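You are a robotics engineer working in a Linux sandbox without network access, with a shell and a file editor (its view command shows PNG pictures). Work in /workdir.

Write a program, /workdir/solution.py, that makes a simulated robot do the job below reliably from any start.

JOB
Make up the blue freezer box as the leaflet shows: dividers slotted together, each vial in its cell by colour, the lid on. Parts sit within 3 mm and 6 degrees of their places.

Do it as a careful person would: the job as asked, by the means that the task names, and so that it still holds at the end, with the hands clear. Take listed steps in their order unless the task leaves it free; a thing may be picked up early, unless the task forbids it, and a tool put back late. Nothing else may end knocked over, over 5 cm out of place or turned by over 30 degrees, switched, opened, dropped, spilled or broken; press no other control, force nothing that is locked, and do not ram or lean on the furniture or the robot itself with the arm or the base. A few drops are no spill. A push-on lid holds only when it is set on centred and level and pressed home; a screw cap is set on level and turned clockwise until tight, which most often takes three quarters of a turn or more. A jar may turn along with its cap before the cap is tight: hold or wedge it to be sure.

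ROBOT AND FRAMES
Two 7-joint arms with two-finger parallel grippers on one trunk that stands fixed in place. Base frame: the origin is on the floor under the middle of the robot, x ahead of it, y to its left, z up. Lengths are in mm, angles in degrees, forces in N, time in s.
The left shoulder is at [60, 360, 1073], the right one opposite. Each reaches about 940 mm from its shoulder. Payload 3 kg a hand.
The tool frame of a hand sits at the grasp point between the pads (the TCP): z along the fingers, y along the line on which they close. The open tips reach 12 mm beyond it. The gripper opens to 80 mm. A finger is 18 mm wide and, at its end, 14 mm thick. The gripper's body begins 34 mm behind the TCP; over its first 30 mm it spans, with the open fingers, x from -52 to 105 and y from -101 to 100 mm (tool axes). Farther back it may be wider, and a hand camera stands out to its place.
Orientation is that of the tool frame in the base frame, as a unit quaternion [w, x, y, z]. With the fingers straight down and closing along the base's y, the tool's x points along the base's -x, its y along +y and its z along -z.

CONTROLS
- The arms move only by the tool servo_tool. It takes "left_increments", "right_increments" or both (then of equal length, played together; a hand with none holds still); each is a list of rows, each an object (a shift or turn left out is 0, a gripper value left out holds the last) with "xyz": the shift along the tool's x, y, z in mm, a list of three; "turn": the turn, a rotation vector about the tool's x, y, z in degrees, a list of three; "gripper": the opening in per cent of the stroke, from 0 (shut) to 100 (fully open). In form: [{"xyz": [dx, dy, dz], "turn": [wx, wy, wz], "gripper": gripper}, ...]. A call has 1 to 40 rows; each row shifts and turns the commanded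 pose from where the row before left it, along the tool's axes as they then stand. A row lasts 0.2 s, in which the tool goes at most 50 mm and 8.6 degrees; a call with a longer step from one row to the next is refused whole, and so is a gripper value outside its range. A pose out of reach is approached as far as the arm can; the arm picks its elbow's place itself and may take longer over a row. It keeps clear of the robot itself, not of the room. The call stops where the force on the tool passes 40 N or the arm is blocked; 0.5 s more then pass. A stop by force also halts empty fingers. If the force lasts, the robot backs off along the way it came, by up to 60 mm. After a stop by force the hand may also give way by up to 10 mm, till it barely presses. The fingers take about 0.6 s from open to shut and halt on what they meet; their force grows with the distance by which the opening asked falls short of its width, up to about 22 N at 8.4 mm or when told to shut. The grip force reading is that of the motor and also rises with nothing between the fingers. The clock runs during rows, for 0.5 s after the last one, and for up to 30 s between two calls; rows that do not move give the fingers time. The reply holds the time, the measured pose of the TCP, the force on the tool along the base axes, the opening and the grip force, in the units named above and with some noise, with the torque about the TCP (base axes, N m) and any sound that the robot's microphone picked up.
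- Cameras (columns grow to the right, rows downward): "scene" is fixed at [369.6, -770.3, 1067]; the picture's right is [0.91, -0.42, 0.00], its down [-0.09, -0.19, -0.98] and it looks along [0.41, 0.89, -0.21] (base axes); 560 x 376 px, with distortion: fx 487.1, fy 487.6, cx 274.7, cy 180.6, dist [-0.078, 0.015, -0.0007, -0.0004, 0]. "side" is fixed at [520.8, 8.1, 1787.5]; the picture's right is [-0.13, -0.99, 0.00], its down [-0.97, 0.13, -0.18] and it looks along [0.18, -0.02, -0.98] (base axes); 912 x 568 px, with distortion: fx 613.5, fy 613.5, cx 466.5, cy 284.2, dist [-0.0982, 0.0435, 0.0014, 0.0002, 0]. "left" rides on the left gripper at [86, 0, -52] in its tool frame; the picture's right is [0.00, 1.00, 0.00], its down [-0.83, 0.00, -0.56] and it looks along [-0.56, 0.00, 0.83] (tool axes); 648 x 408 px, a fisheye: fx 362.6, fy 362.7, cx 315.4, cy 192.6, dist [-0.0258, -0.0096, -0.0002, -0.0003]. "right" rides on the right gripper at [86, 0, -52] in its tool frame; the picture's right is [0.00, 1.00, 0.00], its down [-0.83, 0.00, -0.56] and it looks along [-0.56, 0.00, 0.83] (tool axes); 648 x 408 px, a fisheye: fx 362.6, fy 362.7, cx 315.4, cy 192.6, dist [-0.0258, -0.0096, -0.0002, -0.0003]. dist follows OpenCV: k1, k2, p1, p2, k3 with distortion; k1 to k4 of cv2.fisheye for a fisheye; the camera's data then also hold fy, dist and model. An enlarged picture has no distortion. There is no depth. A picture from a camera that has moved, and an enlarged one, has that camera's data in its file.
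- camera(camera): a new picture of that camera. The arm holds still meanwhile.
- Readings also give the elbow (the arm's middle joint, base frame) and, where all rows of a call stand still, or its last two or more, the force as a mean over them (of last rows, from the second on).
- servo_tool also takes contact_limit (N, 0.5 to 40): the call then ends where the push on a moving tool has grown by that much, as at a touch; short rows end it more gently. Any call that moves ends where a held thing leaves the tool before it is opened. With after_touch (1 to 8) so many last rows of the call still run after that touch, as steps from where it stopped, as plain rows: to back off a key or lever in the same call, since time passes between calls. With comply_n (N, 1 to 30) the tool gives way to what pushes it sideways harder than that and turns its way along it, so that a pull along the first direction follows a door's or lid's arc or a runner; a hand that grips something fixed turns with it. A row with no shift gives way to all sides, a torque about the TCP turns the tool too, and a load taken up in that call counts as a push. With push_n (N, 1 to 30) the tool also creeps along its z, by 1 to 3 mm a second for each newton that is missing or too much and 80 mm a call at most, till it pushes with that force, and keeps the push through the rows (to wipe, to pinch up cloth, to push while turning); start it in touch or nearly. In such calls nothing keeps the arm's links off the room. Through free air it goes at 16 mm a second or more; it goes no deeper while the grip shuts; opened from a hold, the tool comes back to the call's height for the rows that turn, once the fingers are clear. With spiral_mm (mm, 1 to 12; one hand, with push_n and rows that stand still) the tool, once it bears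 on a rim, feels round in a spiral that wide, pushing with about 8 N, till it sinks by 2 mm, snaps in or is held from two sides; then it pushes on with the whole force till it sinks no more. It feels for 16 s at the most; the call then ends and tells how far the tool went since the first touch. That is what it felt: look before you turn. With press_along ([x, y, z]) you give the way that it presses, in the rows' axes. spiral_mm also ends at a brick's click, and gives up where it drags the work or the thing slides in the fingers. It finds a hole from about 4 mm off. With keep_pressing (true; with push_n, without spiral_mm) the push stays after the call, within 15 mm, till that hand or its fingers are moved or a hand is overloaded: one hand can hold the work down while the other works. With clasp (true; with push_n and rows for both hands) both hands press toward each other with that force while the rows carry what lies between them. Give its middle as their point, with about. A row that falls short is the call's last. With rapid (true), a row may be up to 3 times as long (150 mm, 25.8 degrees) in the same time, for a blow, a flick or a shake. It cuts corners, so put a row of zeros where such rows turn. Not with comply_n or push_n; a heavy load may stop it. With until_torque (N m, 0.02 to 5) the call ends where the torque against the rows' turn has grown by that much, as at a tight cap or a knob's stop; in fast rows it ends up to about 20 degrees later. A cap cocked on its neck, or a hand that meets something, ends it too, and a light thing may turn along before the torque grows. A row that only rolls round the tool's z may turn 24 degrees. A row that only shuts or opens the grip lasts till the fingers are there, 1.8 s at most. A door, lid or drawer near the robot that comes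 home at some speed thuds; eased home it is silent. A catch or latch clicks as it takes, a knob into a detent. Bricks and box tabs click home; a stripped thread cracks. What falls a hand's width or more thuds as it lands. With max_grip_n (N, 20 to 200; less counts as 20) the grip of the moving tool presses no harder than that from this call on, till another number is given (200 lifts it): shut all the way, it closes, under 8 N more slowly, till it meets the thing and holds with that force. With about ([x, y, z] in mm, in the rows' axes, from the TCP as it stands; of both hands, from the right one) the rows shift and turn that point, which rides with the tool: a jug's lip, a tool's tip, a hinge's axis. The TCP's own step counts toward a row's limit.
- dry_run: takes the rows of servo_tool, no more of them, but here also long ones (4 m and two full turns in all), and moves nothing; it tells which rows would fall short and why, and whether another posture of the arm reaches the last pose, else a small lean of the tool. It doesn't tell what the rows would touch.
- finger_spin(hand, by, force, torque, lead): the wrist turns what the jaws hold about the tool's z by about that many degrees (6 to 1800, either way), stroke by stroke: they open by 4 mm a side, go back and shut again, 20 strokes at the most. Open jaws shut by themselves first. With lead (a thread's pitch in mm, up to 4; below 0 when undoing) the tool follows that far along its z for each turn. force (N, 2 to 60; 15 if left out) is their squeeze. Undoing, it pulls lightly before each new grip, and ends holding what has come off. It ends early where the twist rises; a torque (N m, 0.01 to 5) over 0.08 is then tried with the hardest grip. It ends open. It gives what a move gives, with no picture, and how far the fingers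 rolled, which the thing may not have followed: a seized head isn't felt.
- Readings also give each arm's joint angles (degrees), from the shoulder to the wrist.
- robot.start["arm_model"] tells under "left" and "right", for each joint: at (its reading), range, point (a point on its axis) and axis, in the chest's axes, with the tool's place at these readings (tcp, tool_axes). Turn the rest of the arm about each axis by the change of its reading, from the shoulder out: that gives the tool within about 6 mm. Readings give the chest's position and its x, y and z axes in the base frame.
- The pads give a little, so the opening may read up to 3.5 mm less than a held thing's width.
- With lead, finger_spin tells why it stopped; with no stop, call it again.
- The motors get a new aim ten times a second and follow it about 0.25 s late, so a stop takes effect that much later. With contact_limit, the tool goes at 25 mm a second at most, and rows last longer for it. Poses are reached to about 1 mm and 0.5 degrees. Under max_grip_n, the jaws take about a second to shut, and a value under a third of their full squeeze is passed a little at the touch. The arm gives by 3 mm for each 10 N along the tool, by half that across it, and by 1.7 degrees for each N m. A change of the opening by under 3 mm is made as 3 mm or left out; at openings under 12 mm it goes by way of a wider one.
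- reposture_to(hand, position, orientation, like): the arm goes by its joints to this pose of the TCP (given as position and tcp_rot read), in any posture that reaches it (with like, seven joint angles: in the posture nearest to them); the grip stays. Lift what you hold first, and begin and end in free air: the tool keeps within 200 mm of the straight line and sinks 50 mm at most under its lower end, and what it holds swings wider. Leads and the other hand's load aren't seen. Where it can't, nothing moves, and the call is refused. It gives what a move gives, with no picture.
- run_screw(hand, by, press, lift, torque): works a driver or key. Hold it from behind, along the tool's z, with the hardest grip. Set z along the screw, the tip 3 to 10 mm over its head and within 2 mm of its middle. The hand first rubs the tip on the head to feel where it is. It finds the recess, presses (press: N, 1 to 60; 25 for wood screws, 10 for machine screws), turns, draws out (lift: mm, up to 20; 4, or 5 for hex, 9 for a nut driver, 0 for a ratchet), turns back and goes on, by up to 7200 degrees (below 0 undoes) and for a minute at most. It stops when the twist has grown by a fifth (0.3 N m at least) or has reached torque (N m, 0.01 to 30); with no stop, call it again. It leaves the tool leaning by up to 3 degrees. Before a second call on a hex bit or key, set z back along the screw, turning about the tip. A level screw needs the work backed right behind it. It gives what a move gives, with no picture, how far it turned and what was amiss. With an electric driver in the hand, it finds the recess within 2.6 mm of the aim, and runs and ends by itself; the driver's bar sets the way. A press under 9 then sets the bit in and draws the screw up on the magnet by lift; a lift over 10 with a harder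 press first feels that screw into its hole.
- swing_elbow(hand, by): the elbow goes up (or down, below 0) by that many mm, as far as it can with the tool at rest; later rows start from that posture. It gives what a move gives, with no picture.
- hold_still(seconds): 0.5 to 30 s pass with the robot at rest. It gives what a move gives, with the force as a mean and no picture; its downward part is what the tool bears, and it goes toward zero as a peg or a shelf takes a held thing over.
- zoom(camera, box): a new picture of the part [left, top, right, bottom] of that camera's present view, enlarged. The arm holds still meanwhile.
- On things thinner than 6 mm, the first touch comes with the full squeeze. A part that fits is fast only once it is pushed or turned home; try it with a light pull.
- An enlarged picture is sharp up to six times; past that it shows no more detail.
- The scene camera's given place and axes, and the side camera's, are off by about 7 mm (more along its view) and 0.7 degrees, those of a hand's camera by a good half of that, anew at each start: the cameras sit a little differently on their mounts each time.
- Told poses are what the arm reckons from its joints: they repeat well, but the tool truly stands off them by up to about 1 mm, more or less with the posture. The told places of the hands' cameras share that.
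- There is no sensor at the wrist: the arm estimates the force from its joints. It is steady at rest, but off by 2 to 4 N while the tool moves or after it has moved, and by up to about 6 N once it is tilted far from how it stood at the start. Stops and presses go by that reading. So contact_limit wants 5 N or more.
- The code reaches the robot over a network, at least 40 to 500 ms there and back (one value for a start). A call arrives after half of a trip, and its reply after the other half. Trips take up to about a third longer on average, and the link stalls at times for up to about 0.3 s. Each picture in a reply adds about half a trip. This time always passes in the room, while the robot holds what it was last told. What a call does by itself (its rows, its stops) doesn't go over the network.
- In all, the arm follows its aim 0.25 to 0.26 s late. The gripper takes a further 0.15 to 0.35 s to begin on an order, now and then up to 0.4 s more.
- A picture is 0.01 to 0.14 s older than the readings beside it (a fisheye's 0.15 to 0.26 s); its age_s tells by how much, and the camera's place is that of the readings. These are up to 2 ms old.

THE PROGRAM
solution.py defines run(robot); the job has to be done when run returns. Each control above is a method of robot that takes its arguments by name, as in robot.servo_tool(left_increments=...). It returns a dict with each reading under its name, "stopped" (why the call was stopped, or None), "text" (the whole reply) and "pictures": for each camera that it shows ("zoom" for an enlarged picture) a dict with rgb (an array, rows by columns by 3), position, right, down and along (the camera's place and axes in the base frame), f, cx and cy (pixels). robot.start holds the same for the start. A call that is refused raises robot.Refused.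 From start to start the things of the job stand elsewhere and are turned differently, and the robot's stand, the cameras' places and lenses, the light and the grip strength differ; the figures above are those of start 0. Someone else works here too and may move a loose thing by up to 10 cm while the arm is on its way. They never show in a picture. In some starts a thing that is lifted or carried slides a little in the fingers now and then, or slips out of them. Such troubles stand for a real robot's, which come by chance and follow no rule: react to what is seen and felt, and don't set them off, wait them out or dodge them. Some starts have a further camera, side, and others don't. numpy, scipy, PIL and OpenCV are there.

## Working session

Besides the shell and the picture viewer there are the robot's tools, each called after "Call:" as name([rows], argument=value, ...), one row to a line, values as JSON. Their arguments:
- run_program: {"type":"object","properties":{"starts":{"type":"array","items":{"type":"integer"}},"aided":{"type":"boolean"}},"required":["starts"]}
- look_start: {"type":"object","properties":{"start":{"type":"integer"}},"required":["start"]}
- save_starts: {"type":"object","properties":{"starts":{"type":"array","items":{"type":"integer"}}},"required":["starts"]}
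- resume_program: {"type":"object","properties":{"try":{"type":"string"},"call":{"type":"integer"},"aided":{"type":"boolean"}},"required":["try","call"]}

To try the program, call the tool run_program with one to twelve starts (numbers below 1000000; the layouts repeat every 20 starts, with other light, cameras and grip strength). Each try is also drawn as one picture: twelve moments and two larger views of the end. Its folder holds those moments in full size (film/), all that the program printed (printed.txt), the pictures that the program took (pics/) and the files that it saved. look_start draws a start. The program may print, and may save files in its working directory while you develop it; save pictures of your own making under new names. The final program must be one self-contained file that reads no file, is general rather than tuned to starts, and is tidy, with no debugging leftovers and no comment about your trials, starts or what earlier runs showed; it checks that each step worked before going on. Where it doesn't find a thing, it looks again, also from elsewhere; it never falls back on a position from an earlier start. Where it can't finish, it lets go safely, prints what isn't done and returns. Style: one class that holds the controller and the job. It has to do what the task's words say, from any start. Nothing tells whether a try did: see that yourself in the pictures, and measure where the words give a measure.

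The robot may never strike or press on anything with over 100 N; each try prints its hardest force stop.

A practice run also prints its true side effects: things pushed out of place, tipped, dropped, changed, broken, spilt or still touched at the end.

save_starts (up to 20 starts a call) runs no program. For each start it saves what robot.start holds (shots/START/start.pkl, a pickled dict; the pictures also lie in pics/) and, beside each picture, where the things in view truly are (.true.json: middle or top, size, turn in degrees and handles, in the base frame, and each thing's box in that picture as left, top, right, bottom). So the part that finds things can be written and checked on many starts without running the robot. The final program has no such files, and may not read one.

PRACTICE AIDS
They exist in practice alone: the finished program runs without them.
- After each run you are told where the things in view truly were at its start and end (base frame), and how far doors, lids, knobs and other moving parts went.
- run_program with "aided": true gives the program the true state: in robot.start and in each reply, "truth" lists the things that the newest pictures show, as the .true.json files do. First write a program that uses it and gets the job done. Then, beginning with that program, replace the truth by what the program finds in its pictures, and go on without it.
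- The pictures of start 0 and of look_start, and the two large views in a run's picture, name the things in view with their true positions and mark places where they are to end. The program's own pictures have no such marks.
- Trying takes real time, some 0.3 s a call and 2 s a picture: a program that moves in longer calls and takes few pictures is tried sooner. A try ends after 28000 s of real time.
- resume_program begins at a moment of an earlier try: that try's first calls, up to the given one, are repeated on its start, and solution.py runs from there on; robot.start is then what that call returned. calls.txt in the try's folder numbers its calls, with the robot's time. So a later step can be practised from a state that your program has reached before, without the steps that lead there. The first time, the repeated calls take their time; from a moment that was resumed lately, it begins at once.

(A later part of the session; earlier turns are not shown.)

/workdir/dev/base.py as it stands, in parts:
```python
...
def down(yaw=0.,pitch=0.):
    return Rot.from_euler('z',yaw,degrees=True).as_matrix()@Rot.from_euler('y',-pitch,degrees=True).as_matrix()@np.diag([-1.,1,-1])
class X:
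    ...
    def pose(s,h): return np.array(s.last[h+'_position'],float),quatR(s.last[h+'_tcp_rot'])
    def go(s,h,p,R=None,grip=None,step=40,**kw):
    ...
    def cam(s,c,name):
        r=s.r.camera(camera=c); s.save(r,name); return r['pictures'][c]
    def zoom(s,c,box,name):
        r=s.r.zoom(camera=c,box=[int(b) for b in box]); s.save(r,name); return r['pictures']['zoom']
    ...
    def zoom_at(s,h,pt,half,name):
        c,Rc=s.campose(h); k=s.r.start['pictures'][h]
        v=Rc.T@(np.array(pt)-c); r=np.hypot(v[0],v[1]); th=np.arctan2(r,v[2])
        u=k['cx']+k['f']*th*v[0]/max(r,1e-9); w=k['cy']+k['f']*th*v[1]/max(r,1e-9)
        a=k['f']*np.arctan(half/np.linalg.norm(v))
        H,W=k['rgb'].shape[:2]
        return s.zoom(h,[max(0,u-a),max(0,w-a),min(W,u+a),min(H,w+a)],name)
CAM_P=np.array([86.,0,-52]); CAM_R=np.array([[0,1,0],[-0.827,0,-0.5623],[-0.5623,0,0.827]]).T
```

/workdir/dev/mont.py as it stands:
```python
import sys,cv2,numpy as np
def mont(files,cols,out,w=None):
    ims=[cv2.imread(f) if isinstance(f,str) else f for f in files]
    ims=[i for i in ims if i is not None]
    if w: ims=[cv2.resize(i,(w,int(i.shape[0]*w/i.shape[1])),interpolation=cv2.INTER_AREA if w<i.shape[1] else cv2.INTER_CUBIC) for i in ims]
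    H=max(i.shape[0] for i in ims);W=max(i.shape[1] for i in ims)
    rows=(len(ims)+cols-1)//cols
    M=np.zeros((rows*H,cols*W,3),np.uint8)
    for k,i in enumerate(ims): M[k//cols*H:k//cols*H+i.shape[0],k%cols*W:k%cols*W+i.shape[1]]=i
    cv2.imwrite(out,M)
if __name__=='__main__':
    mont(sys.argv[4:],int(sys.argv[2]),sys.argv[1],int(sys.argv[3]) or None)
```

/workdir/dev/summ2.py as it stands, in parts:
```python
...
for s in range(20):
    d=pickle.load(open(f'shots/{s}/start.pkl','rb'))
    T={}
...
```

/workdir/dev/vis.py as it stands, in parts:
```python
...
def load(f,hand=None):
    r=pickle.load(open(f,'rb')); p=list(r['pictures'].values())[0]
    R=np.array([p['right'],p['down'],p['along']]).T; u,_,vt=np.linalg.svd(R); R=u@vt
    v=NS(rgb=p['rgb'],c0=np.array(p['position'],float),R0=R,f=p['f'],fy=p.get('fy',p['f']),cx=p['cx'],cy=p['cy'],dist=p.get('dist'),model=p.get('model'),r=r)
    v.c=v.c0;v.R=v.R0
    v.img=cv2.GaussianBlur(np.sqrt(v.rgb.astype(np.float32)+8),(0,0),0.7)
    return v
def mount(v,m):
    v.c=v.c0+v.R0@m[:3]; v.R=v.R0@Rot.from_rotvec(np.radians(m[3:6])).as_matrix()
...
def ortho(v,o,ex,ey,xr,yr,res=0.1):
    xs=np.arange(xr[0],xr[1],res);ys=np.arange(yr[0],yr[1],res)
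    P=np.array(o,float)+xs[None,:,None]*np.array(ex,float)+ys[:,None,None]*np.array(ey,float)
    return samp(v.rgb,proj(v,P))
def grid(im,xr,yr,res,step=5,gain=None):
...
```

Call:
run_program(starts=[16], aided=true)

```text
start 16: the program ran to its end; ended at 16 s after 9 calls; force stops 0; side effects: none; picture: runs/005_start16/film.png
truly, at the start (base frame, mm): long divider middle [613.0, 302.0, 770.0], turned -86.0 degrees; long divider middle [651.0, 305.0, 770.0], turned -86.0 degrees; short divider middle [529.0, 342.0, 770.0], turned -86.0 degrees; short divider middle [535.0, 252.0, 770.0], turned -86.0 degrees; short divider middle [569.0, 345.0, 770.0], turned -86.0 degrees; short divider middle [575.0, 255.0, 770.0], turned -86.0 degrees; red vial middle [534.0, -87.0, 771.0], turned 112.0 degrees; yellow vial middle [542.0, -162.0, 781.0], turned -72.0 degrees; purple vial middle [555.0, -200.0, 781.0], turned -72.0 degrees; green vial middle [542.0, -248.0, 781.0], turned 107.0 degrees; purple vial middle [572.0, -131.0, 781.0], turned -72.0 degrees; red vial middle [585.0, -169.0, 781.0], turned -72.0 degrees; yellow vial middle [597.0, -207.0, 781.0], turned -72.0 degrees; box lid middle [661.0, -143.0, 783.0], turned -72.0 degrees; freezer box middle [618.0, 50.0, 775.0], turned -90.0 degrees; vial board middle [611.0, -160.0, 755.0], turned -72.0 degrees
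truly, at the end (base frame, mm): long divider middle [613.0, 302.0, 770.0], turned -86.0 degrees; long divider middle [651.0, 305.0, 770.0], turned -86.0 degrees; short divider middle [529.0, 342.0, 770.0], turned -86.0 degrees; short divider middle [535.0, 252.0, 770.0], turned -86.0 degrees; short divider middle [569.0, 345.0, 770.0], turned -86.0 degrees; short divider middle [575.0, 255.0, 770.0], turned -86.0 degrees; red vial middle [534.0, -87.0, 771.0], turned 112.0 degrees; yellow vial middle [542.0, -162.0, 781.0], turned -72.0 degrees; purple vial middle [555.0, -200.0, 781.0], turned -72.0 degrees; green vial middle [542.0, -248.0, 781.0], turned 107.0 degrees; purple vial middle [572.0, -131.0, 781.0], turned -72.0 degrees; red vial middle [585.0, -169.0, 781.0], turned -72.0 degrees; yellow vial middle [597.0, -207.0, 781.0], turned -72.0 degrees; box lid middle [661.0, -143.0, 783.0], turned -72.0 degrees; divider board middle [582.0, 300.0, 751.0], turned -86.0 degrees; freezer box middle [618.0, 50.0, 775.0], turned -90.0 degrees
of the arm reaches the last pose)', 'left hand would fall short': 'row 2 (row 2: joint 7 at its end (1 is at the shoulder); short by 0.0 mm and 27.0 degrees; another posture of the arm reaches the last pose)', 'truth': [{'name': 'long divider', 'centre': [613.0, 302.0, 770.0], 'size': [109.0, 2.0, 40.0], 'yaw': -86.0, 'tilt': 0, 'foot_top_z': [750.0, 790.0]}, {'name': 'long divider', 'centre': [651.0, 305.0, 770.0], 'size': [109.0, 2.0, 40.0], 'yaw': -86.0, 'tilt': 0, 'foot_top_z': [750.0, 790.0]}, {'name': 'short divider', 'centre': [529.0, 342.0, 770.0], 'size': [64.0, 2.0, 40.0], 'yaw': -86.0, 'tilt': 0, 'foot_top_z': [750.0, 790.0]}, {'name': 'short divider', 'centre': [535.0, 252.0, 770.0], 'size': [64.0, 2.0, 40.0], 'yaw':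 -86.0, 'tilt': 0, 'foot_top_z': [750.0, 790.0]}, {'name': 'short divider', 'centre': [569.0, 345.0, 770.0], 'size': [64.0, 2.0, 40.0], 'yaw': -86.0, 'tilt': 0, 'foot_top_z': [750.0, 790.0]}, {'name': 'short divider', 'centre': [575.0, 255.0, 770.0], 'size': [64.0, 2.0, 40.0], 'yaw': -86.0, 'tilt': 0, 'foot_top_z': [750.0, 790.0]}, {'name': 'red vial', 'centre': [534.0, -87.0, 771.0], 'size': [17.0, 17.0, 62.0], 'yaw': 112.0, 'tilt': 0, 'foot_top_z': [740.0, 802.0]}, {'name': 'yellow vial', 'centre': [542.0, -162.0, 781.0], 'size': [17.0, 17.0, 62.0], 'yaw': -72.0, 'tilt': 0, 'foot_top_z': [750.0, 812.0]}, {'name': 'purple vial', 'centre': [555.0, -200.0, 781.0], 'size': [17.0, 17.0, 62.0], 'yaw': -72.0, 'tilt': 0, 'foot_top_z': [750.0, 812.0]}, {'name': 'green vial', 'centre': [542.0, -248.0, 781.0], 'size': [17.0, 17.0, 62.0], 'yaw': 107.0, 'tilt': 0, 'foot_top_z': [750.0, 812.0]}, {'name': 'purple vial', 'centre': [572.0, -131.0, 781.0], 'size': [17.0, 17.0, 62.0], 'yaw': -72.0, 'tilt': 0, 'foot_top_z': [750.0, 812.0]}, {'name': 'red vial', 'centre': [585.0, -169.0, 781.0], 'size': [17.0, 17.0, 62.0], 'yaw': -72.0, 'tilt': 0, 'foot_top_z': [750.0, 812.0]}, {'name': 'yellow vial', 'centre': [597.0, -207.0, 781.0], 'size': [17.0, 17.0, 62.0], 'yaw': -72.0, 'tilt': 0, 'foot_top_z': [750.0, 812.0]}, {'name': 'box lid', 'centre': [661.0, -143.0, 783.0], 'size': [123.0, 78.0, 66.0], 'yaw': -72.0, 'tilt': 0, 'foot_top_z': [750.0, 816.0]}, {'name': 'divider board', 'centre': [582.0, 300.0, 751.0], 'size': [190.0, 180.0, 22.0], 'yaw': -86.0, 'tilt': 0, 'foot_top_z': [740.0, 762.0]}, {'name': 'freezer box', 'centre': [618.0, 50.0, 775.0], 'size': [122.0, 77.0, 34.0], 'yaw': -90.0, 'tilt': 0, 'foot_top_z': [758.0, 792.0]}], 'pictures': {}}
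```

```bash
cd /workdir; sed "s/'truth'.*//" runs/005_start16/printed.txt | cut -c1-700
```

```text
[571, 299, 896] [571.0, 298.7, 897.2] [8.8, 8.0, -2.0, 141.7, -4.7, 19.6, 15.0] None []
[702, 309, 900] [679.3, 307.0, 899.0] [67.1, 90.5, -94.5, 100.5, 83.5, 96.2, 118.8] None ["left joints allow a turn about the tool's z of: [330.0, 0.0]"]
[629, 340, 905] [677.9, 306.6, 898.7] [66.4, 97.4, -99.3, 100.7, 89.5, 102.3, 119.0] None ["left joints allow a turn about the tool's z of: [330.0, 0.0]"]
[600, 200, 1000] [676.6, 306.2, 900.1] [67.0, 95.0, -97.7, 101.0, 87.3, 100.3, 118.9] None ["left joints allow a turn about the tool's z of: [330.0, 0.0]"]
[600, 200, 1000] [599.4, 200.2, 999.7] [90.6, 69.0, -96.9, 115.0, 68.0, 87.1, -25.8] None []
{'stopped': None, 'text': 'left hand would fall short: row 1 (row 1: the arm is stretched; short by 60.0 mm and 0.0 degrees; no clear posture reaches the last pose from here)', 'left hand would fall short': 'row 1 (row 1: the arm is stretched; short by 60.0 mm and 0.0 degrees; no clear posture reaches the last pose from here)', 
{'stopped': None, 'text': 'every row is in reach', 'every row is in reach': '', 
{'stopped': None, 'text': 'left hand would fall short: row 2 (row 2: joint 7 at its end (1 is at the shoulder); short by 0.0 mm and 27.0 degrees; another posture of the arm reaches the last pose)', 'left hand would fall short': 'row 2 (row 2: joint 7 at its end (1 is at the shoulder); short by 0.0 mm and 27.0 degrees; another posture of the arm reaches the last pose)', 
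```

```bash
cd /workdir; cat >> dev/base.py <<'E'
def fk(m,q):
    R=np.eye(3);t=np.zeros(3);P=[];A=[]
    for p,a,d in zip(m['point'],m['axis'],np.radians(q-np.array(m['at']))):
        p=np.array(p);a=np.array(a);a=a/np.linalg.norm(a)
        P.append(R@p+t);A.append(R@a)
        Q=cv2.Rodrigues(a*d)[0]; t=R@(p-Q@p)+t; R=R@Q
    o=np.array([0,0,1073.])
    return R@m['tcp']+t+o,R@np.array(m['tool_axes']).T,np.array(P)+o,np.array(A)
def ik(m,p,R,h):
    sg=-1 if h=='left' else 1
    S=np.array(m['point'][0]); az=math.degrees(math.atan2(p[1]-S[1],p[0]-S[0]))
    rest=np.array([sg*az,20,0,110,0,50,0.]); q=rest.copy()
    lo,hi=np.array(m['range']).T
    w=np.array([.3,.05,1,.05,.3,.05,0.])
    _,R0,_,A=fk(m,q); q[6]=math.degrees(math.atan2(np.cross(R0[:,1],R[:,1])@A[6],R0[:,1]@R[:,1]))
    for i in range(40):
        p0,R0,P,A=fk(m,q)
        e=np.r_[(p-p0)/300,Rot.from_matrix(R@R0.T).as_rotvec()]
        J=np.vstack([np.cross(A,p0-P).T/300,A.T])
        k=0.02 if i<25 else 1e-5
        d=np.linalg.solve(J.T@J+np.diag(k*w*w+1e-3),J.T@e+k*w*w*np.radians(rest-q))
        q+=np.degrees(d)*min(1,0.4/np.abs(d).max()); q[:6]=q[:6].clip(lo[:6]+4,hi[:6]-4); q[3]=max(q[3],35)
    mid=(lo[6]+hi[6])/2; q[6]=(q[6]-mid+180)%360-180+mid
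    return q,np.abs(e).max()*300
def rep(s,h,p,R):
    q,e=ik(s.r.start['arm_model'][h],np.array(p,float),R,h); t=s.last['time']
    qq=Rot.from_matrix(R).as_quat()
    try:
        s.last=s.r.reposture_to(hand=h,position=list(map(float,p)),orientation=[float(qq[i]) for i in (3,0,1,2)],like=list(map(float,q)))
    except s.r.Refused as ex: print('refused',ex)
    print(h,np.round(p),'ik',q.round(),round(e,1),'got',s.last[h+'_joint angles'],(s.pose(h)[0]-p).round(1),'dt',round(s.last['time']-t,1),s.last['stopped'])
X.rep=rep
def look(s,h,target,dist,yaw,elev):
    R=down(yaw,elev-34.2)
    c=np.array(target)-R@CAM_R[:,2]*dist
    s.rep(h,c-R@CAM_P,R)
    s.last=s.r.hold_still(seconds=0.5)
X.look=look
E
cat dev/base.py > solution.py; cat >> solution.py <<'E'
def run(robot):
    x=X(robot)
    x.rep('right',[500,-450,1100],down(0))
    def shot(T,d,yaw,el,half,name):
        x.look('left',T,d,yaw,el); x.zoom_at('left',T,half,name)
    shot([651,305,775],240,-176,40,70,'ld1')
    shot([632,303,775],240,-86,34,70,'ld2')
    x.rep('left',[600,200,1000],down(-90))
    L=[661,-143,800]
    shot(L,260,-72,25,85,'lid0')
    shot(L,260,-72,50,85,'lid1')
    shot(L,260,-10,45,85,'lid2')
    shot([611,-160,770],330,-72,25,130,'vb0')
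    shot([534,-87,775],200,-60,55,45,'v0')
    shot([560,-160,775],260,-30,50,100,'vb1')
    x.rep('left',[600,200,1000],down(-90))
    x.rep('left',[600,100,1150],down(-90,55))
    x.rep('right',[600,-200,1080],down(0))
    x.go('right',[600,-200,1080],down(0),grip=30)
    x.cam('left','h0'); x.zoom_at('left',[600,-200,1120],130,'h1'); x.zoom_at('left',[600,-200,1090],45,'h2')
    print(x.last['text'])
    x.go('right',[600,-200,1080],down(90),grip=30)
    x.cam('left','h3'); x.zoom_at('left',[600,-200,1120],130,'h4'); x.zoom_at('left',[600,-200,1090],45,'h5')
    print(x.last['text'])
    x.go('right',[600,-200,1080],down(90),grip=0)
    x.zoom_at('left',[600,-200,1090],45,'h6')
    x.cam('right','f0')
    x.zoom('right',[250,270,390,408],'f1')
E
```

```text
(no output)
```

Call:
run_program(starts=[16], aided=true)

```text
start 16: the program ran to its end; ended at 52 s after 41 calls; force stops 0; side effects: none; picture: runs/006_start16/film.png
truly, at the start (base frame, mm): long divider middle [613.0, 302.0, 770.0], turned -86.0 degrees; long divider middle [651.0, 305.0, 770.0], turned -86.0 degrees; short divider middle [529.0, 342.0, 770.0], turned -86.0 degrees; short divider middle [535.0, 252.0, 770.0], turned -86.0 degrees; short divider middle [569.0, 345.0, 770.0], turned -86.0 degrees; short divider middle [575.0, 255.0, 770.0], turned -86.0 degrees; red vial middle [534.0, -87.0, 771.0], turned 112.0 degrees; yellow vial middle [542.0, -162.0, 781.0], turned -72.0 degrees; purple vial middle [555.0, -200.0, 781.0], turned -72.0 degrees; green vial middle [542.0, -248.0, 781.0], turned 107.0 degrees; purple vial middle [572.0, -131.0, 781.0], turned -72.0 degrees; red vial middle [585.0, -169.0, 781.0], turned -72.0 degrees; yellow vial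 middle [597.0, -207.0, 781.0], turned -72.0 degrees; box lid middle [661.0, -143.0, 783.0], turned -72.0 degrees; freezer box middle [618.0, 50.0, 775.0], turned -90.0 degrees; vial board middle [611.0, -160.0, 755.0], turned -72.0 degrees
truly, at the end (base frame, mm): long divider middle [613.0, 302.0, 770.0], turned -86.0 degrees; long divider middle [651.0, 305.0, 770.0], turned -86.0 degrees; short divider middle [529.0, 342.0, 770.0], turned -86.0 degrees; short divider middle [535.0, 252.0, 770.0], turned -86.0 degrees; short divider middle [569.0, 345.0, 770.0], turned -86.0 degrees; short divider middle [575.0, 255.0, 770.0], turned -86.0 degrees; red vial middle [534.0, -87.0, 771.0], turned 112.0 degrees; yellow vial middle [542.0, -162.0, 781.0], turned -72.0 degrees; purple vial middle [555.0, -200.0, 781.0], turned -72.0 degrees; green vial middle [542.0, -248.0, 781.0], turned 107.0 degrees; purple vial middle [572.0, -131.0, 781.0], turned -72.0 degrees; red vial middle [585.0, -169.0, 781.0], turned -72.0 degrees; yellow vial middle [597.0, -207.0, 781.0], turned -72.0 degrees; box lid middle [661.0, -143.0, 783.0], turned -72.0 degrees; vial board middle [611.0, -160.0, 755.0], turned -72.0 degrees; freezer box middle [618.0, 50.0, 775.0], turned -90.0 degrees
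. 40.] 0.0 got [45.9, 30.5, -1.6, 96.4, -7.4, 44.3, 39.6] [ 0.1  0.6 -0.6] dt 3.1 None
left [ 592. -100. 1004.] ik [ 42.  37.  -0.  73.  -5.  78. -29.] 0.0 got [40.8, 37.1, 1.8, 73.0, -5.6, 78.1, -27.9] [-0.1 -0.5  0. ] dt 3.3 None
left [501. -31. 872.] ik [ 40.  21.   3. 131.  28.  10. -44.] 0.0 got [38.0, 20.5, 5.5, 131.0, 26.9, 9.7, -43.2] [-0.4 -0.1  0.4] dt 2.6 None
left [ 471. -109.  915.] ik [ 50.  20.  -1. 122. -12.  24.  29.] 0.0 got [49.9, 19.6, -1.1, 121.9, -11.8, 24.1, 29.0] [ 0.6  0.1 -0.2] dt 2.6 None
left [ 600  200 1000] ik [ 17.   7.   0. 121.  -0.  52. -73.] 0.0 got [16.1, 7.0, 0.4, 120.7, 0.3, 52.3, -73.8] [-0.4 -0.2  0.4] dt 3.3 None
left [ 600  100 1150] ik [  14.    1.   -1.  116.   62.   65. -106.] 0.0 got [10.3, 0.9, 2.7, 115.7, 61.4, 65.2, -106.2] [-0.1  0.   0.6] dt 2.2 None
right [ 600 -200 1080] ik [ 17.   2.   0. 114.   0.  63.  16.] 0.0 got [10.4, 2.3, 6.3, 114.4, -0.5, 63.5, 16.8] [-0.2  0.3 -0.6] dt 1.6 None
time: 46.1
left_position: [599.9, 100.0, 1150.3]
left_tcp_rot: [0.326, 0.629, 0.626, -0.326]
left_wrist_force: [4.7, 1.0, 0.6]
left_torque: [-0.24, 0.46, -0.4]
left_grip_width: 80.0
left_gripper_force: 0.0
left_joint angles: [10.3, 0.9, 2.7, 115.7, 61.5, 65.2, -106.2]
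left_elbow: [145.0, 340.8, 1387.9]
right_position: [600.3, -199.8, 1080.8]
right_tcp_rot: [0.002, -0.001, 1.0, 0.001]
right_wrist_force: [-3.0, -2.4, -1.4]
right_torque: [0.16, -0.27, 0.0]
right_grip_width: 24.1
right_gripper_force: 0.1
right_joint angles: [10.3, 2.2, 6.2, 114.4, -0.2, 63.2, 16.6]
right_elbow: [151.0, -334.0, 1386.2]
right joints allow a turn about the tool's z of: [100.0, -220.0]
chest position: [-0.0, 0.1, 1073.0]
chest axes: [[1.0, 0.0, 0.0], [0.0, 1.0, 0.0], [0.0, 0.0, 1.0]]
time: 49.5
left_position: [599.9, 100.1, 1150.4]
left_tcp_rot: [0.326, 0.629, 0.626, -0.326]
left_wrist_force: [4.7, 1.1, 0.6]
left_torque: [-0.24, 0.47, -0.43]
left_grip_width: 80.0
left_gripper_force: 0.0
left_joint angles: [10.3, 0.9, 2.7, 115.7, 61.5, 65.2, -106.2]
left_elbow: [145.0, 340.8, 1387.9]
right_position: [600.3, -200.2, 1079.6]
right_tcp_rot: [-0.002, -0.706, 0.708, 0.002]
right_wrist_force: [-1.9, -0.7, -0.3]
right_torque: [0.08, -0.27, -0.14]
right_grip_width: 24.1
right_gripper_force: 0.1
right_joint angles: [8.7, 2.5, 7.9, 114.1, -0.2, 63.7, -73.2]
right_elbow: [152.8, -333.9, 1385.0]
right joints allow a turn about the tool's z of: [190.0, -130.0]
chest position: [-0.0, 0.1, 1073.0]
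chest axes: [[1.0, 0.0, 0.0], [0.0, 1.0, 0.0], [0.0, 0.0, 1.0]]
```

```bash
cd /workdir; grep -E "^(left|right) \[|refused|right_pos|right_grip_w" runs/006_start16/printed.txt
```

```text
right [ 500 -450 1100] ik [-12. -18.   0. 134.   0.  64. -12.] 0.0 got [-10.7, -18.4, -0.9, 134.0, -0.2, 64.2, -11.5] [-0.2 -0.5  0. ] dt 1.3 None
left [714. 309. 916.] ik [   4.   31.    0.   96.    1.   58. -172.] 0.0 got [4.5, 31.5, -0.3, 96.1, 1.0, 58.3, -172.3] [ 0.4 -0.3 -0.3] dt 5.4 None
left [629. 351. 922.] ik [  1.  15.  -0. 123.  -0.  42. -85.] 0.0 got [1.5, 14.9, -0.7, 122.9, -0.1, 41.9, -84.8] [0.1 0.3 0.1] dt 3.1 None
left [ 600  200 1000] ik [ 17.   7.   0. 121.  -0.  52. -73.] 0.0 got [10.4, 7.2, 6.2, 120.5, -1.1, 52.5, -72.8] [ 0.2  0.1 -0.5] dt 2.2 None
left [ 651. -111.  971.] ik [ 40.  54.  -0.  49.  -5.  85. -31.] 0.0 got [39.5, 53.4, 0.6, 50.0, -5.4, 84.3, -31.3] [ 0.5  0.9 -0.5] dt 2.8 None
left [629. -46. 940.] ik [ 33.  29.   1. 102.  15.  38. -49.] 0.0 got [31.2, 28.5, 3.3, 102.3, 13.8, 37.2, -48.4] [-0.4  0.7  0.3] dt 2.5 None
left [ 573. -127.  949.] ik [45. 31. -0. 96. -8. 45. 40.] 0.0 got [45.9, 30.5, -1.6, 96.4, -7.4, 44.3, 39.6] [ 0.1  0.6 -0.6] dt 3.1 None
left [ 592. -100. 1004.] ik [ 42.  37.  -0.  73.  -5.  78. -29.] 0.0 got [40.8, 37.1, 1.8, 73.0, -5.6, 78.1, -27.9] [-0.1 -0.5  0. ] dt 3.3 None
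left [501. -31. 872.] ik [ 40.  21.   3. 131.  28.  10. -44.] 0.0 got [38.0, 20.5, 5.5, 131.0, 26.9, 9.7, -43.2] [-0.4 -0.1  0.4] dt 2.6 None
left [ 471. -109.  915.] ik [ 50.  20.  -1. 122. -12.  24.  29.] 0.0 got [49.9, 19.6, -1.1, 121.9, -11.8, 24.1, 29.0] [ 0.6  0.1 -0.2] dt 2.6 None
left [ 600  200 1000] ik [ 17.   7.   0. 121.  -0.  52. -73.] 0.0 got [16.1, 7.0, 0.4, 120.7, 0.3, 52.3, -73.8] [-0.4 -0.2  0.4] dt 3.3 None
left [ 600  100 1150] ik [  14.    1.   -1.  116.   62.   65. -106.] 0.0 got [10.3, 0.9, 2.7, 115.7, 61.4, 65.2, -106.2] [-0.1  0.   0.6] dt 2.2 None
right [ 600 -200 1080] ik [ 17.   2.   0. 114.   0.  63.  16.] 0.0 got [10.4, 2.3, 6.3, 114.4, -0.5, 63.5, 16.8] [-0.2  0.3 -0.6] dt 1.6 None
right_position: [600.3, -199.8, 1080.8]
right_grip_width: 24.1
right_position: [600.3, -200.2, 1079.6]
right_grip_width: 24.1
```

```bash
cd /workdir; cat > dev/g3.py <<'E'
import sys; sys.path.insert(0,'dev')
from vis import *
from mont import mont
cal=np.load('dev/cal16.npy')[:6]
def L(n,run='004'):
    v=load(f'runs/{run}_start16/{n}.pkl'); mount(v,cal); return v
def ax(yaw): a=np.radians(yaw); return np.array([np.cos(a),np.sin(a),0]),np.array([-np.sin(a),np.cos(a),0])
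Z=np.array([0,0,1.])
def O(v,o,ex,ey,xr,yr,res,step=5): return grid(ortho(v,o,ex,ey,xr,yr,res),xr,yr,res,step)
if __name__=='__main__':
    u,w=ax(-86)
    off=np.array([-0.2,0.7,0.2])
    a=O(L('ld0'),[613,302,790]+off,u,-Z,(-62,62),(-8,45),0.1)
    b=O(L('sd0'),[535,252,790]+off,u,-Z,(-40,40),(-8,45),0.1)
    c=O(L('db0'),[582,300,762]+off,u,-w,(-105,105),(-100,100),0.25,10)
    M=np.zeros((1070,2090,3),np.uint8); M[:530,:1240]=a; M[535:1065,:800]=b; M[:800,1245:2085]=c
    cv2.imwrite('dev/m1.png',M)
    mont([f'runs/006_start16/pics/'+f for f in sorted(__import__('os').listdir('runs/006_start16/pics')) if f.endswith('zoom.png')][2:],4,'dev/m2.png',490)
E
python3 dev/g3.py
```

```text
(no output)
```

View /workdir/dev/m1.png

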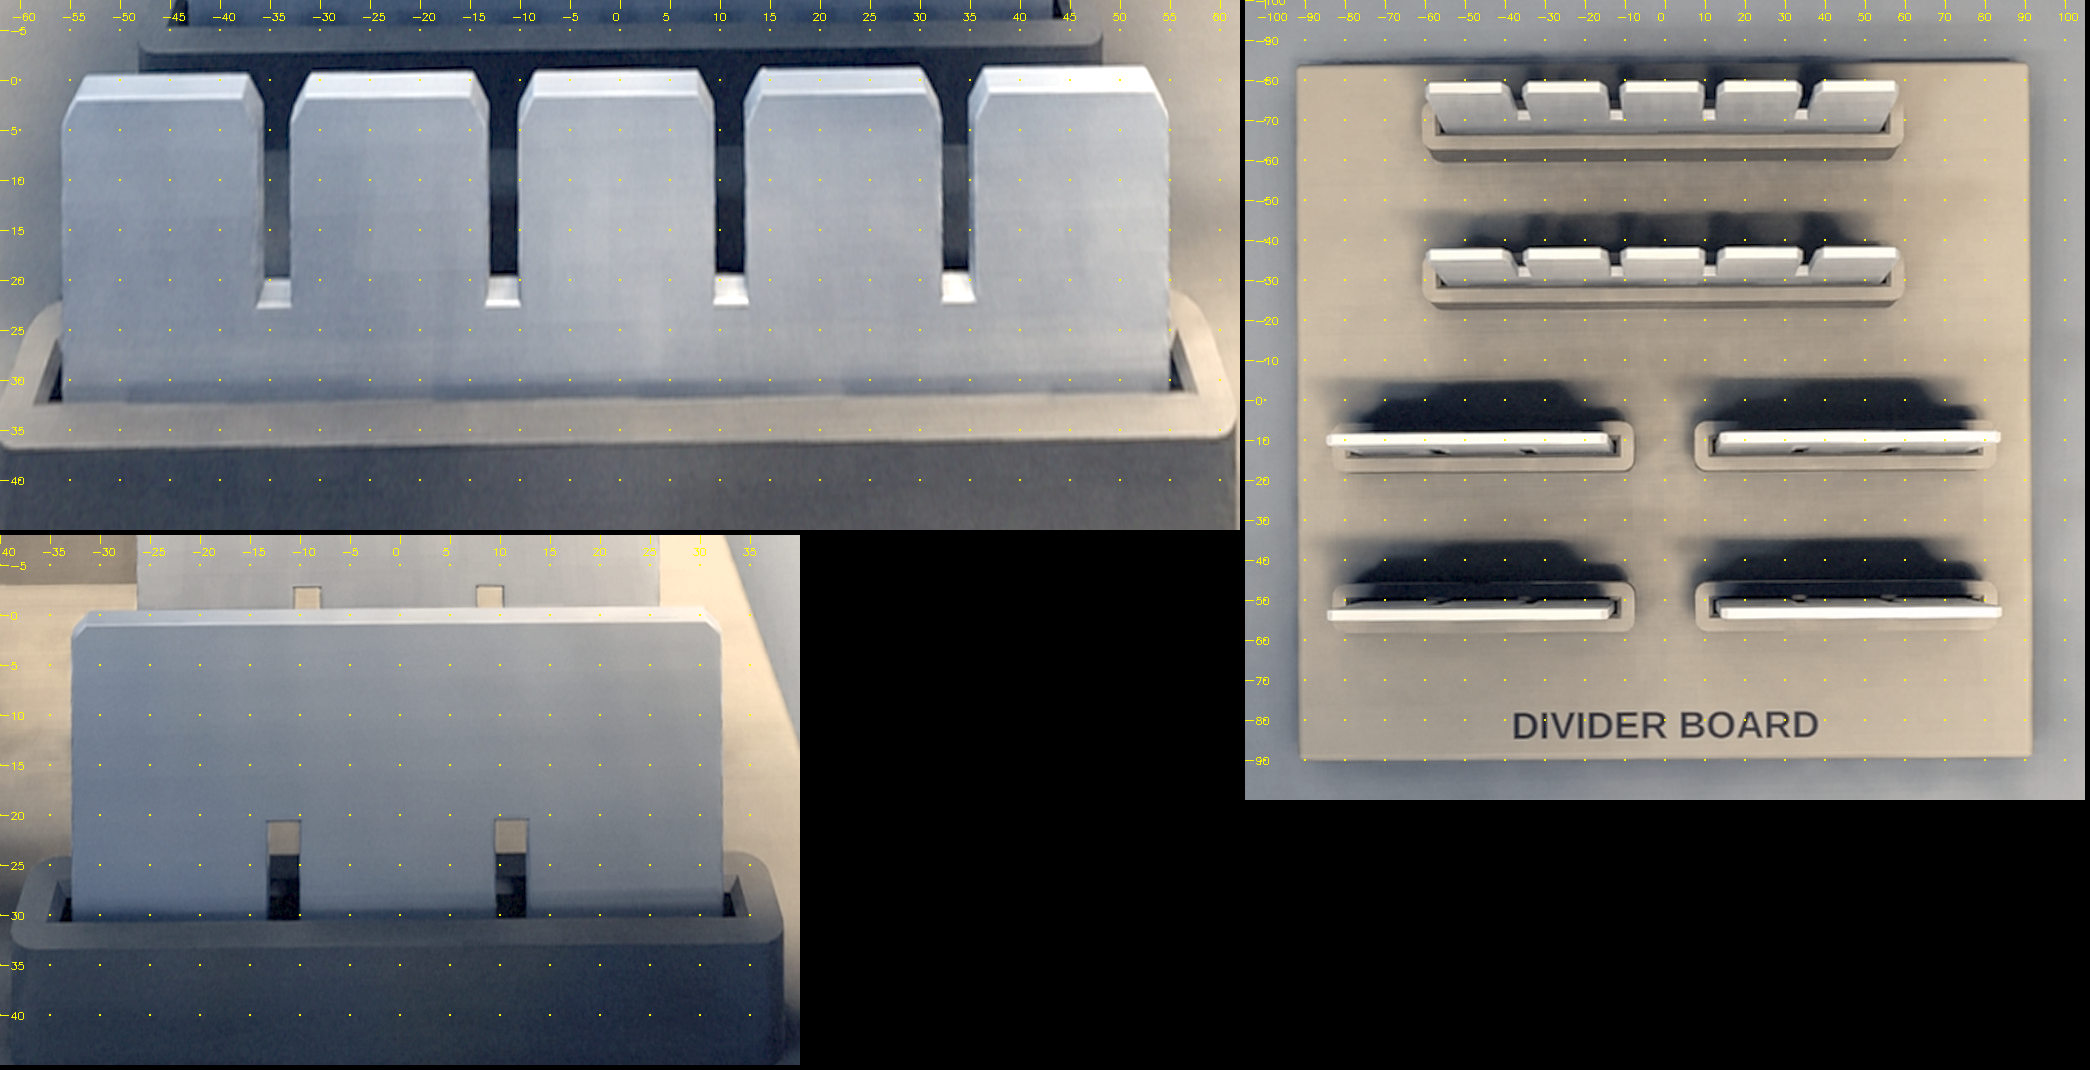

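View /workdir/dev/m2.png

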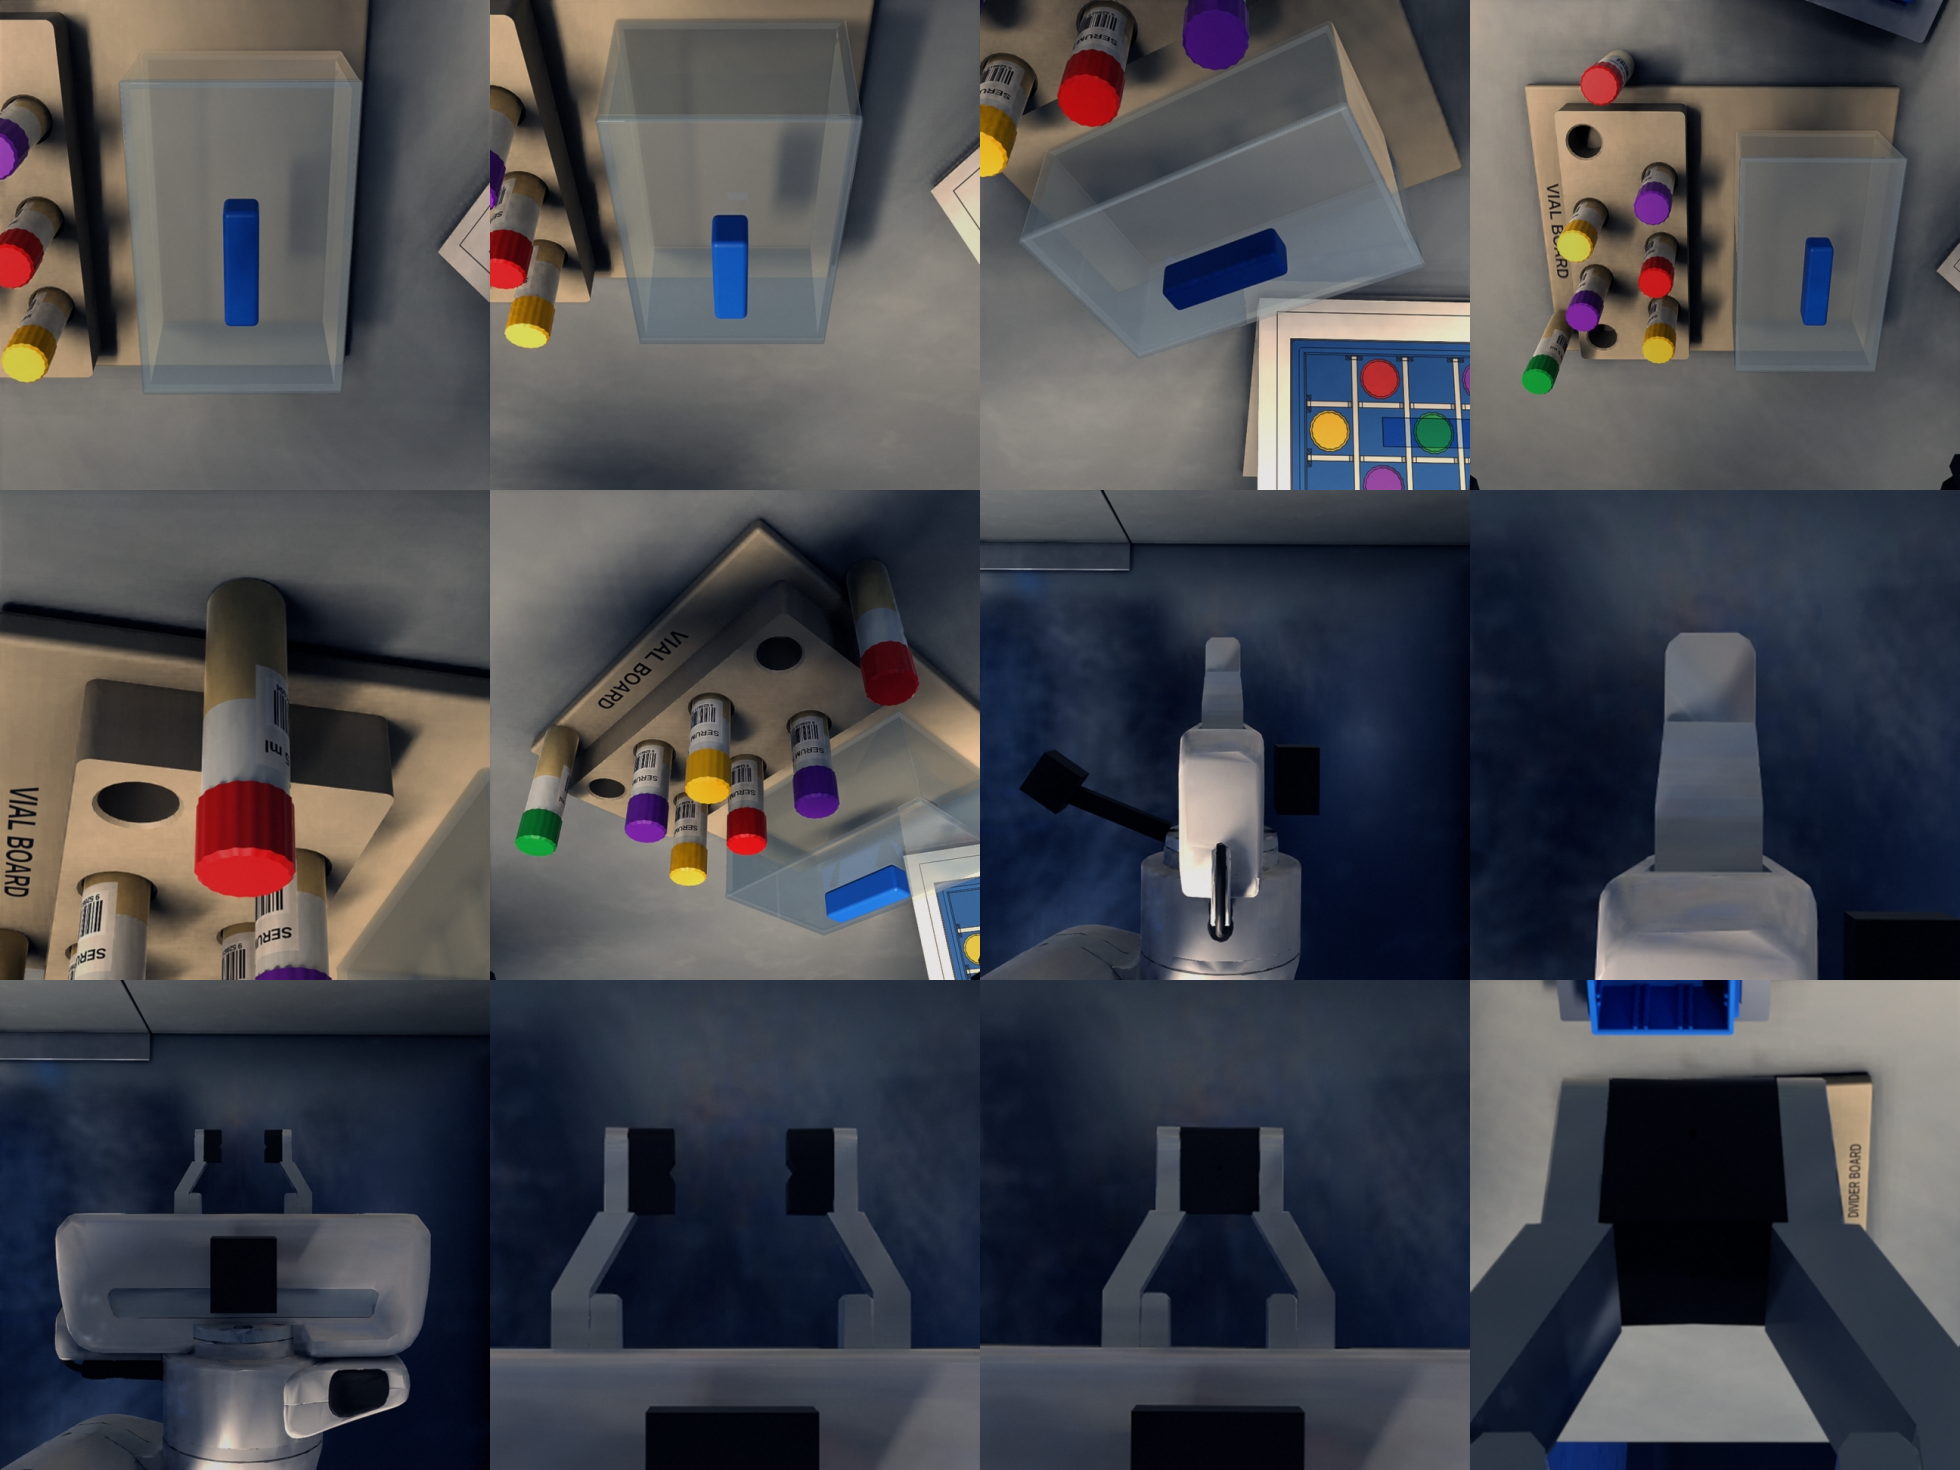

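```bash
cd /workdir; cat > dev/g4.py <<'E'
import sys; sys.path.insert(0,'dev')
from g3 import *
T=np.array([600.3,-199.8,1080.5])
X=np.array([1.,0,0]);Y=np.array([0,1.,0])
a=O(L('h1','006'),T,-X,-Z,(-70,115),(-170,20),0.3,10)
b=O(L('h2','006'),T+[0,22,0],-X,-Z,(-25,25),(-42,15),0.1,5)
c=O(L('h5','006'),T+[0,9,0],-X,-Z,(-45,45),(-42,15),0.1,5)
d=O(L('v0','006'),[534,-86.5,740],ax(30)[0],Z,(-15,15),(-8,72),0.13,5)[::-1]
u,w=ax(-72)
e=O(L('lid0','006'),[661,-142.5,816],u,w,(-70,70),(-45,45),0.16,5)
f=O(L('lid2','006'),[661,-142.5,816]-5.5*w,u,-Z,(-30,30),(-25,8),0.1,5)
M=np.zeros((1270,2040,3),np.uint8)
def put(i,y,x): M[y:y+i.shape[0],x:x+i.shape[1]]=i
put(a,0,0);put(b,0,625);put(c,0,1130);put(d,640,0);put(e,640,250);put(f,640,1150)
cv2.imwrite('dev/m1.png',M)
E
python3 dev/g4.py
```

```text
(no output)
```

View /workdir/dev/m1.png

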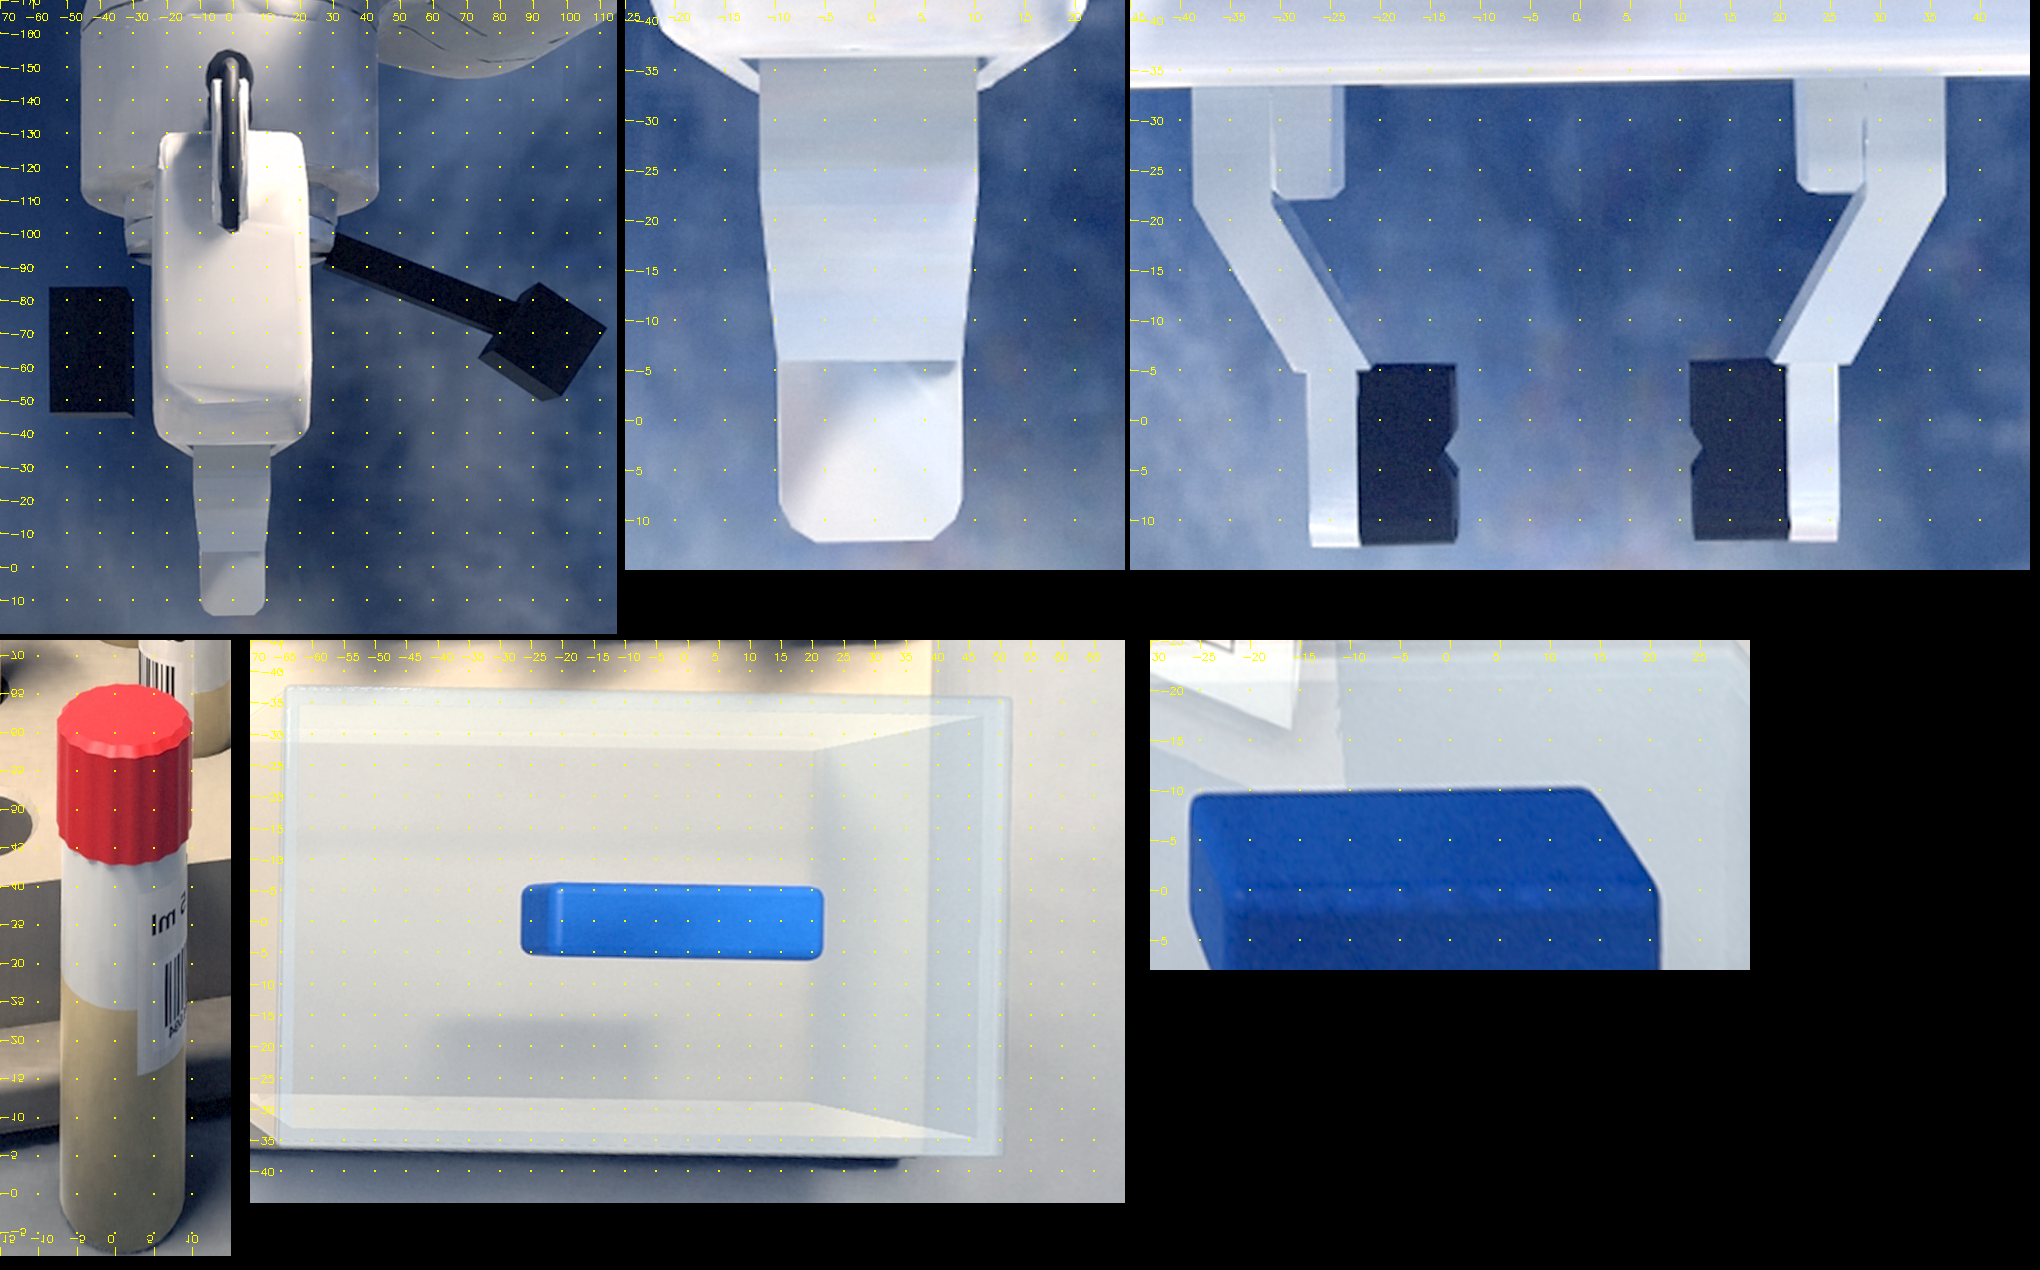

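```bash
cd /workdir; cat > dev/g5.py <<'E'
import sys; sys.path.insert(0,'dev')
from g3 import *
import vis
u,w=ax(-72)
a=O(L('vb0','006'),[611,-159.5,770],u,-w,(-100,100),(-110,110),0.35,10)
def sv(s,c):
    p=pickle.load(open(f'shots/{s}/start.pkl','rb'))['pictures'][c]
    R=np.array([p['right'],p['down'],p['along']]).T
    return NS(rgb=p['rgb'],c=np.array(p['position']),R=R,f=p['f'],fy=p['fy'],cx=p['cx'],cy=p['cy'],dist=p['dist'],model=p['model'])
def projr(v,P):
    P=np.asarray(P,float)
    q=(P-v.c)@v.R; x=q[...,:2]/q[...,2:]; r2=(x**2).sum(-1,keepdims=True); x=x*(1+v.dist[0]*r2+v.dist[1]*r2**2)
    return x*[v.f,v.fy]+[v.cx,v.cy]
op=vis.proj
vis.proj=lambda v,P: projr(v,P) if v.model=='radial' else op(v,P)
b=O(sv(0,'side'),[768,0,740],[0,-1,0],[-1,0,0],(-700,600),(-480,330),1.3,100)
M=np.zeros((630,1600,3),np.uint8)
def put(i,y,x): M[y:y+i.shape[0],x:x+i.shape[1]]=i
put(a,0,0);put(b,0,580)
cv2.imwrite('dev/m1.png',M)
# leaflet corners from start 0: scene & side
def ray(v,uv):
    x=cv2.undistortPoints(np.array([[uv]],float),np.array([[v.f,0,v.cx],[0,v.fy,v.cy],[0,0,1]]),np.array(v.dist))[0,0]
    d=v.R@np.r_[x,1]; return d/np.linalg.norm(d)
def tri(*o):
    A=sum(np.eye(3)-np.outer(d,d) for c,d in o); b=sum((np.eye(3)-np.outer(d,d))@c for c,d in o); return np.linalg.solve(A,b)
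s1,s2=sv(0,'side'),sv(0,'scene')
for a_,b_ in [((366,177),(331,222)),((593,134),(486,291)),((321,17),(384,103))]:
    print(tri((s1.c,ray(s1,a_)),(s2.c,ray(s2,b_))).round())
E
python3 dev/g5.py
```

```text
[931. 136. 746.]
[ 960. -282.  745.]
[1077.  148. 1011.]
```

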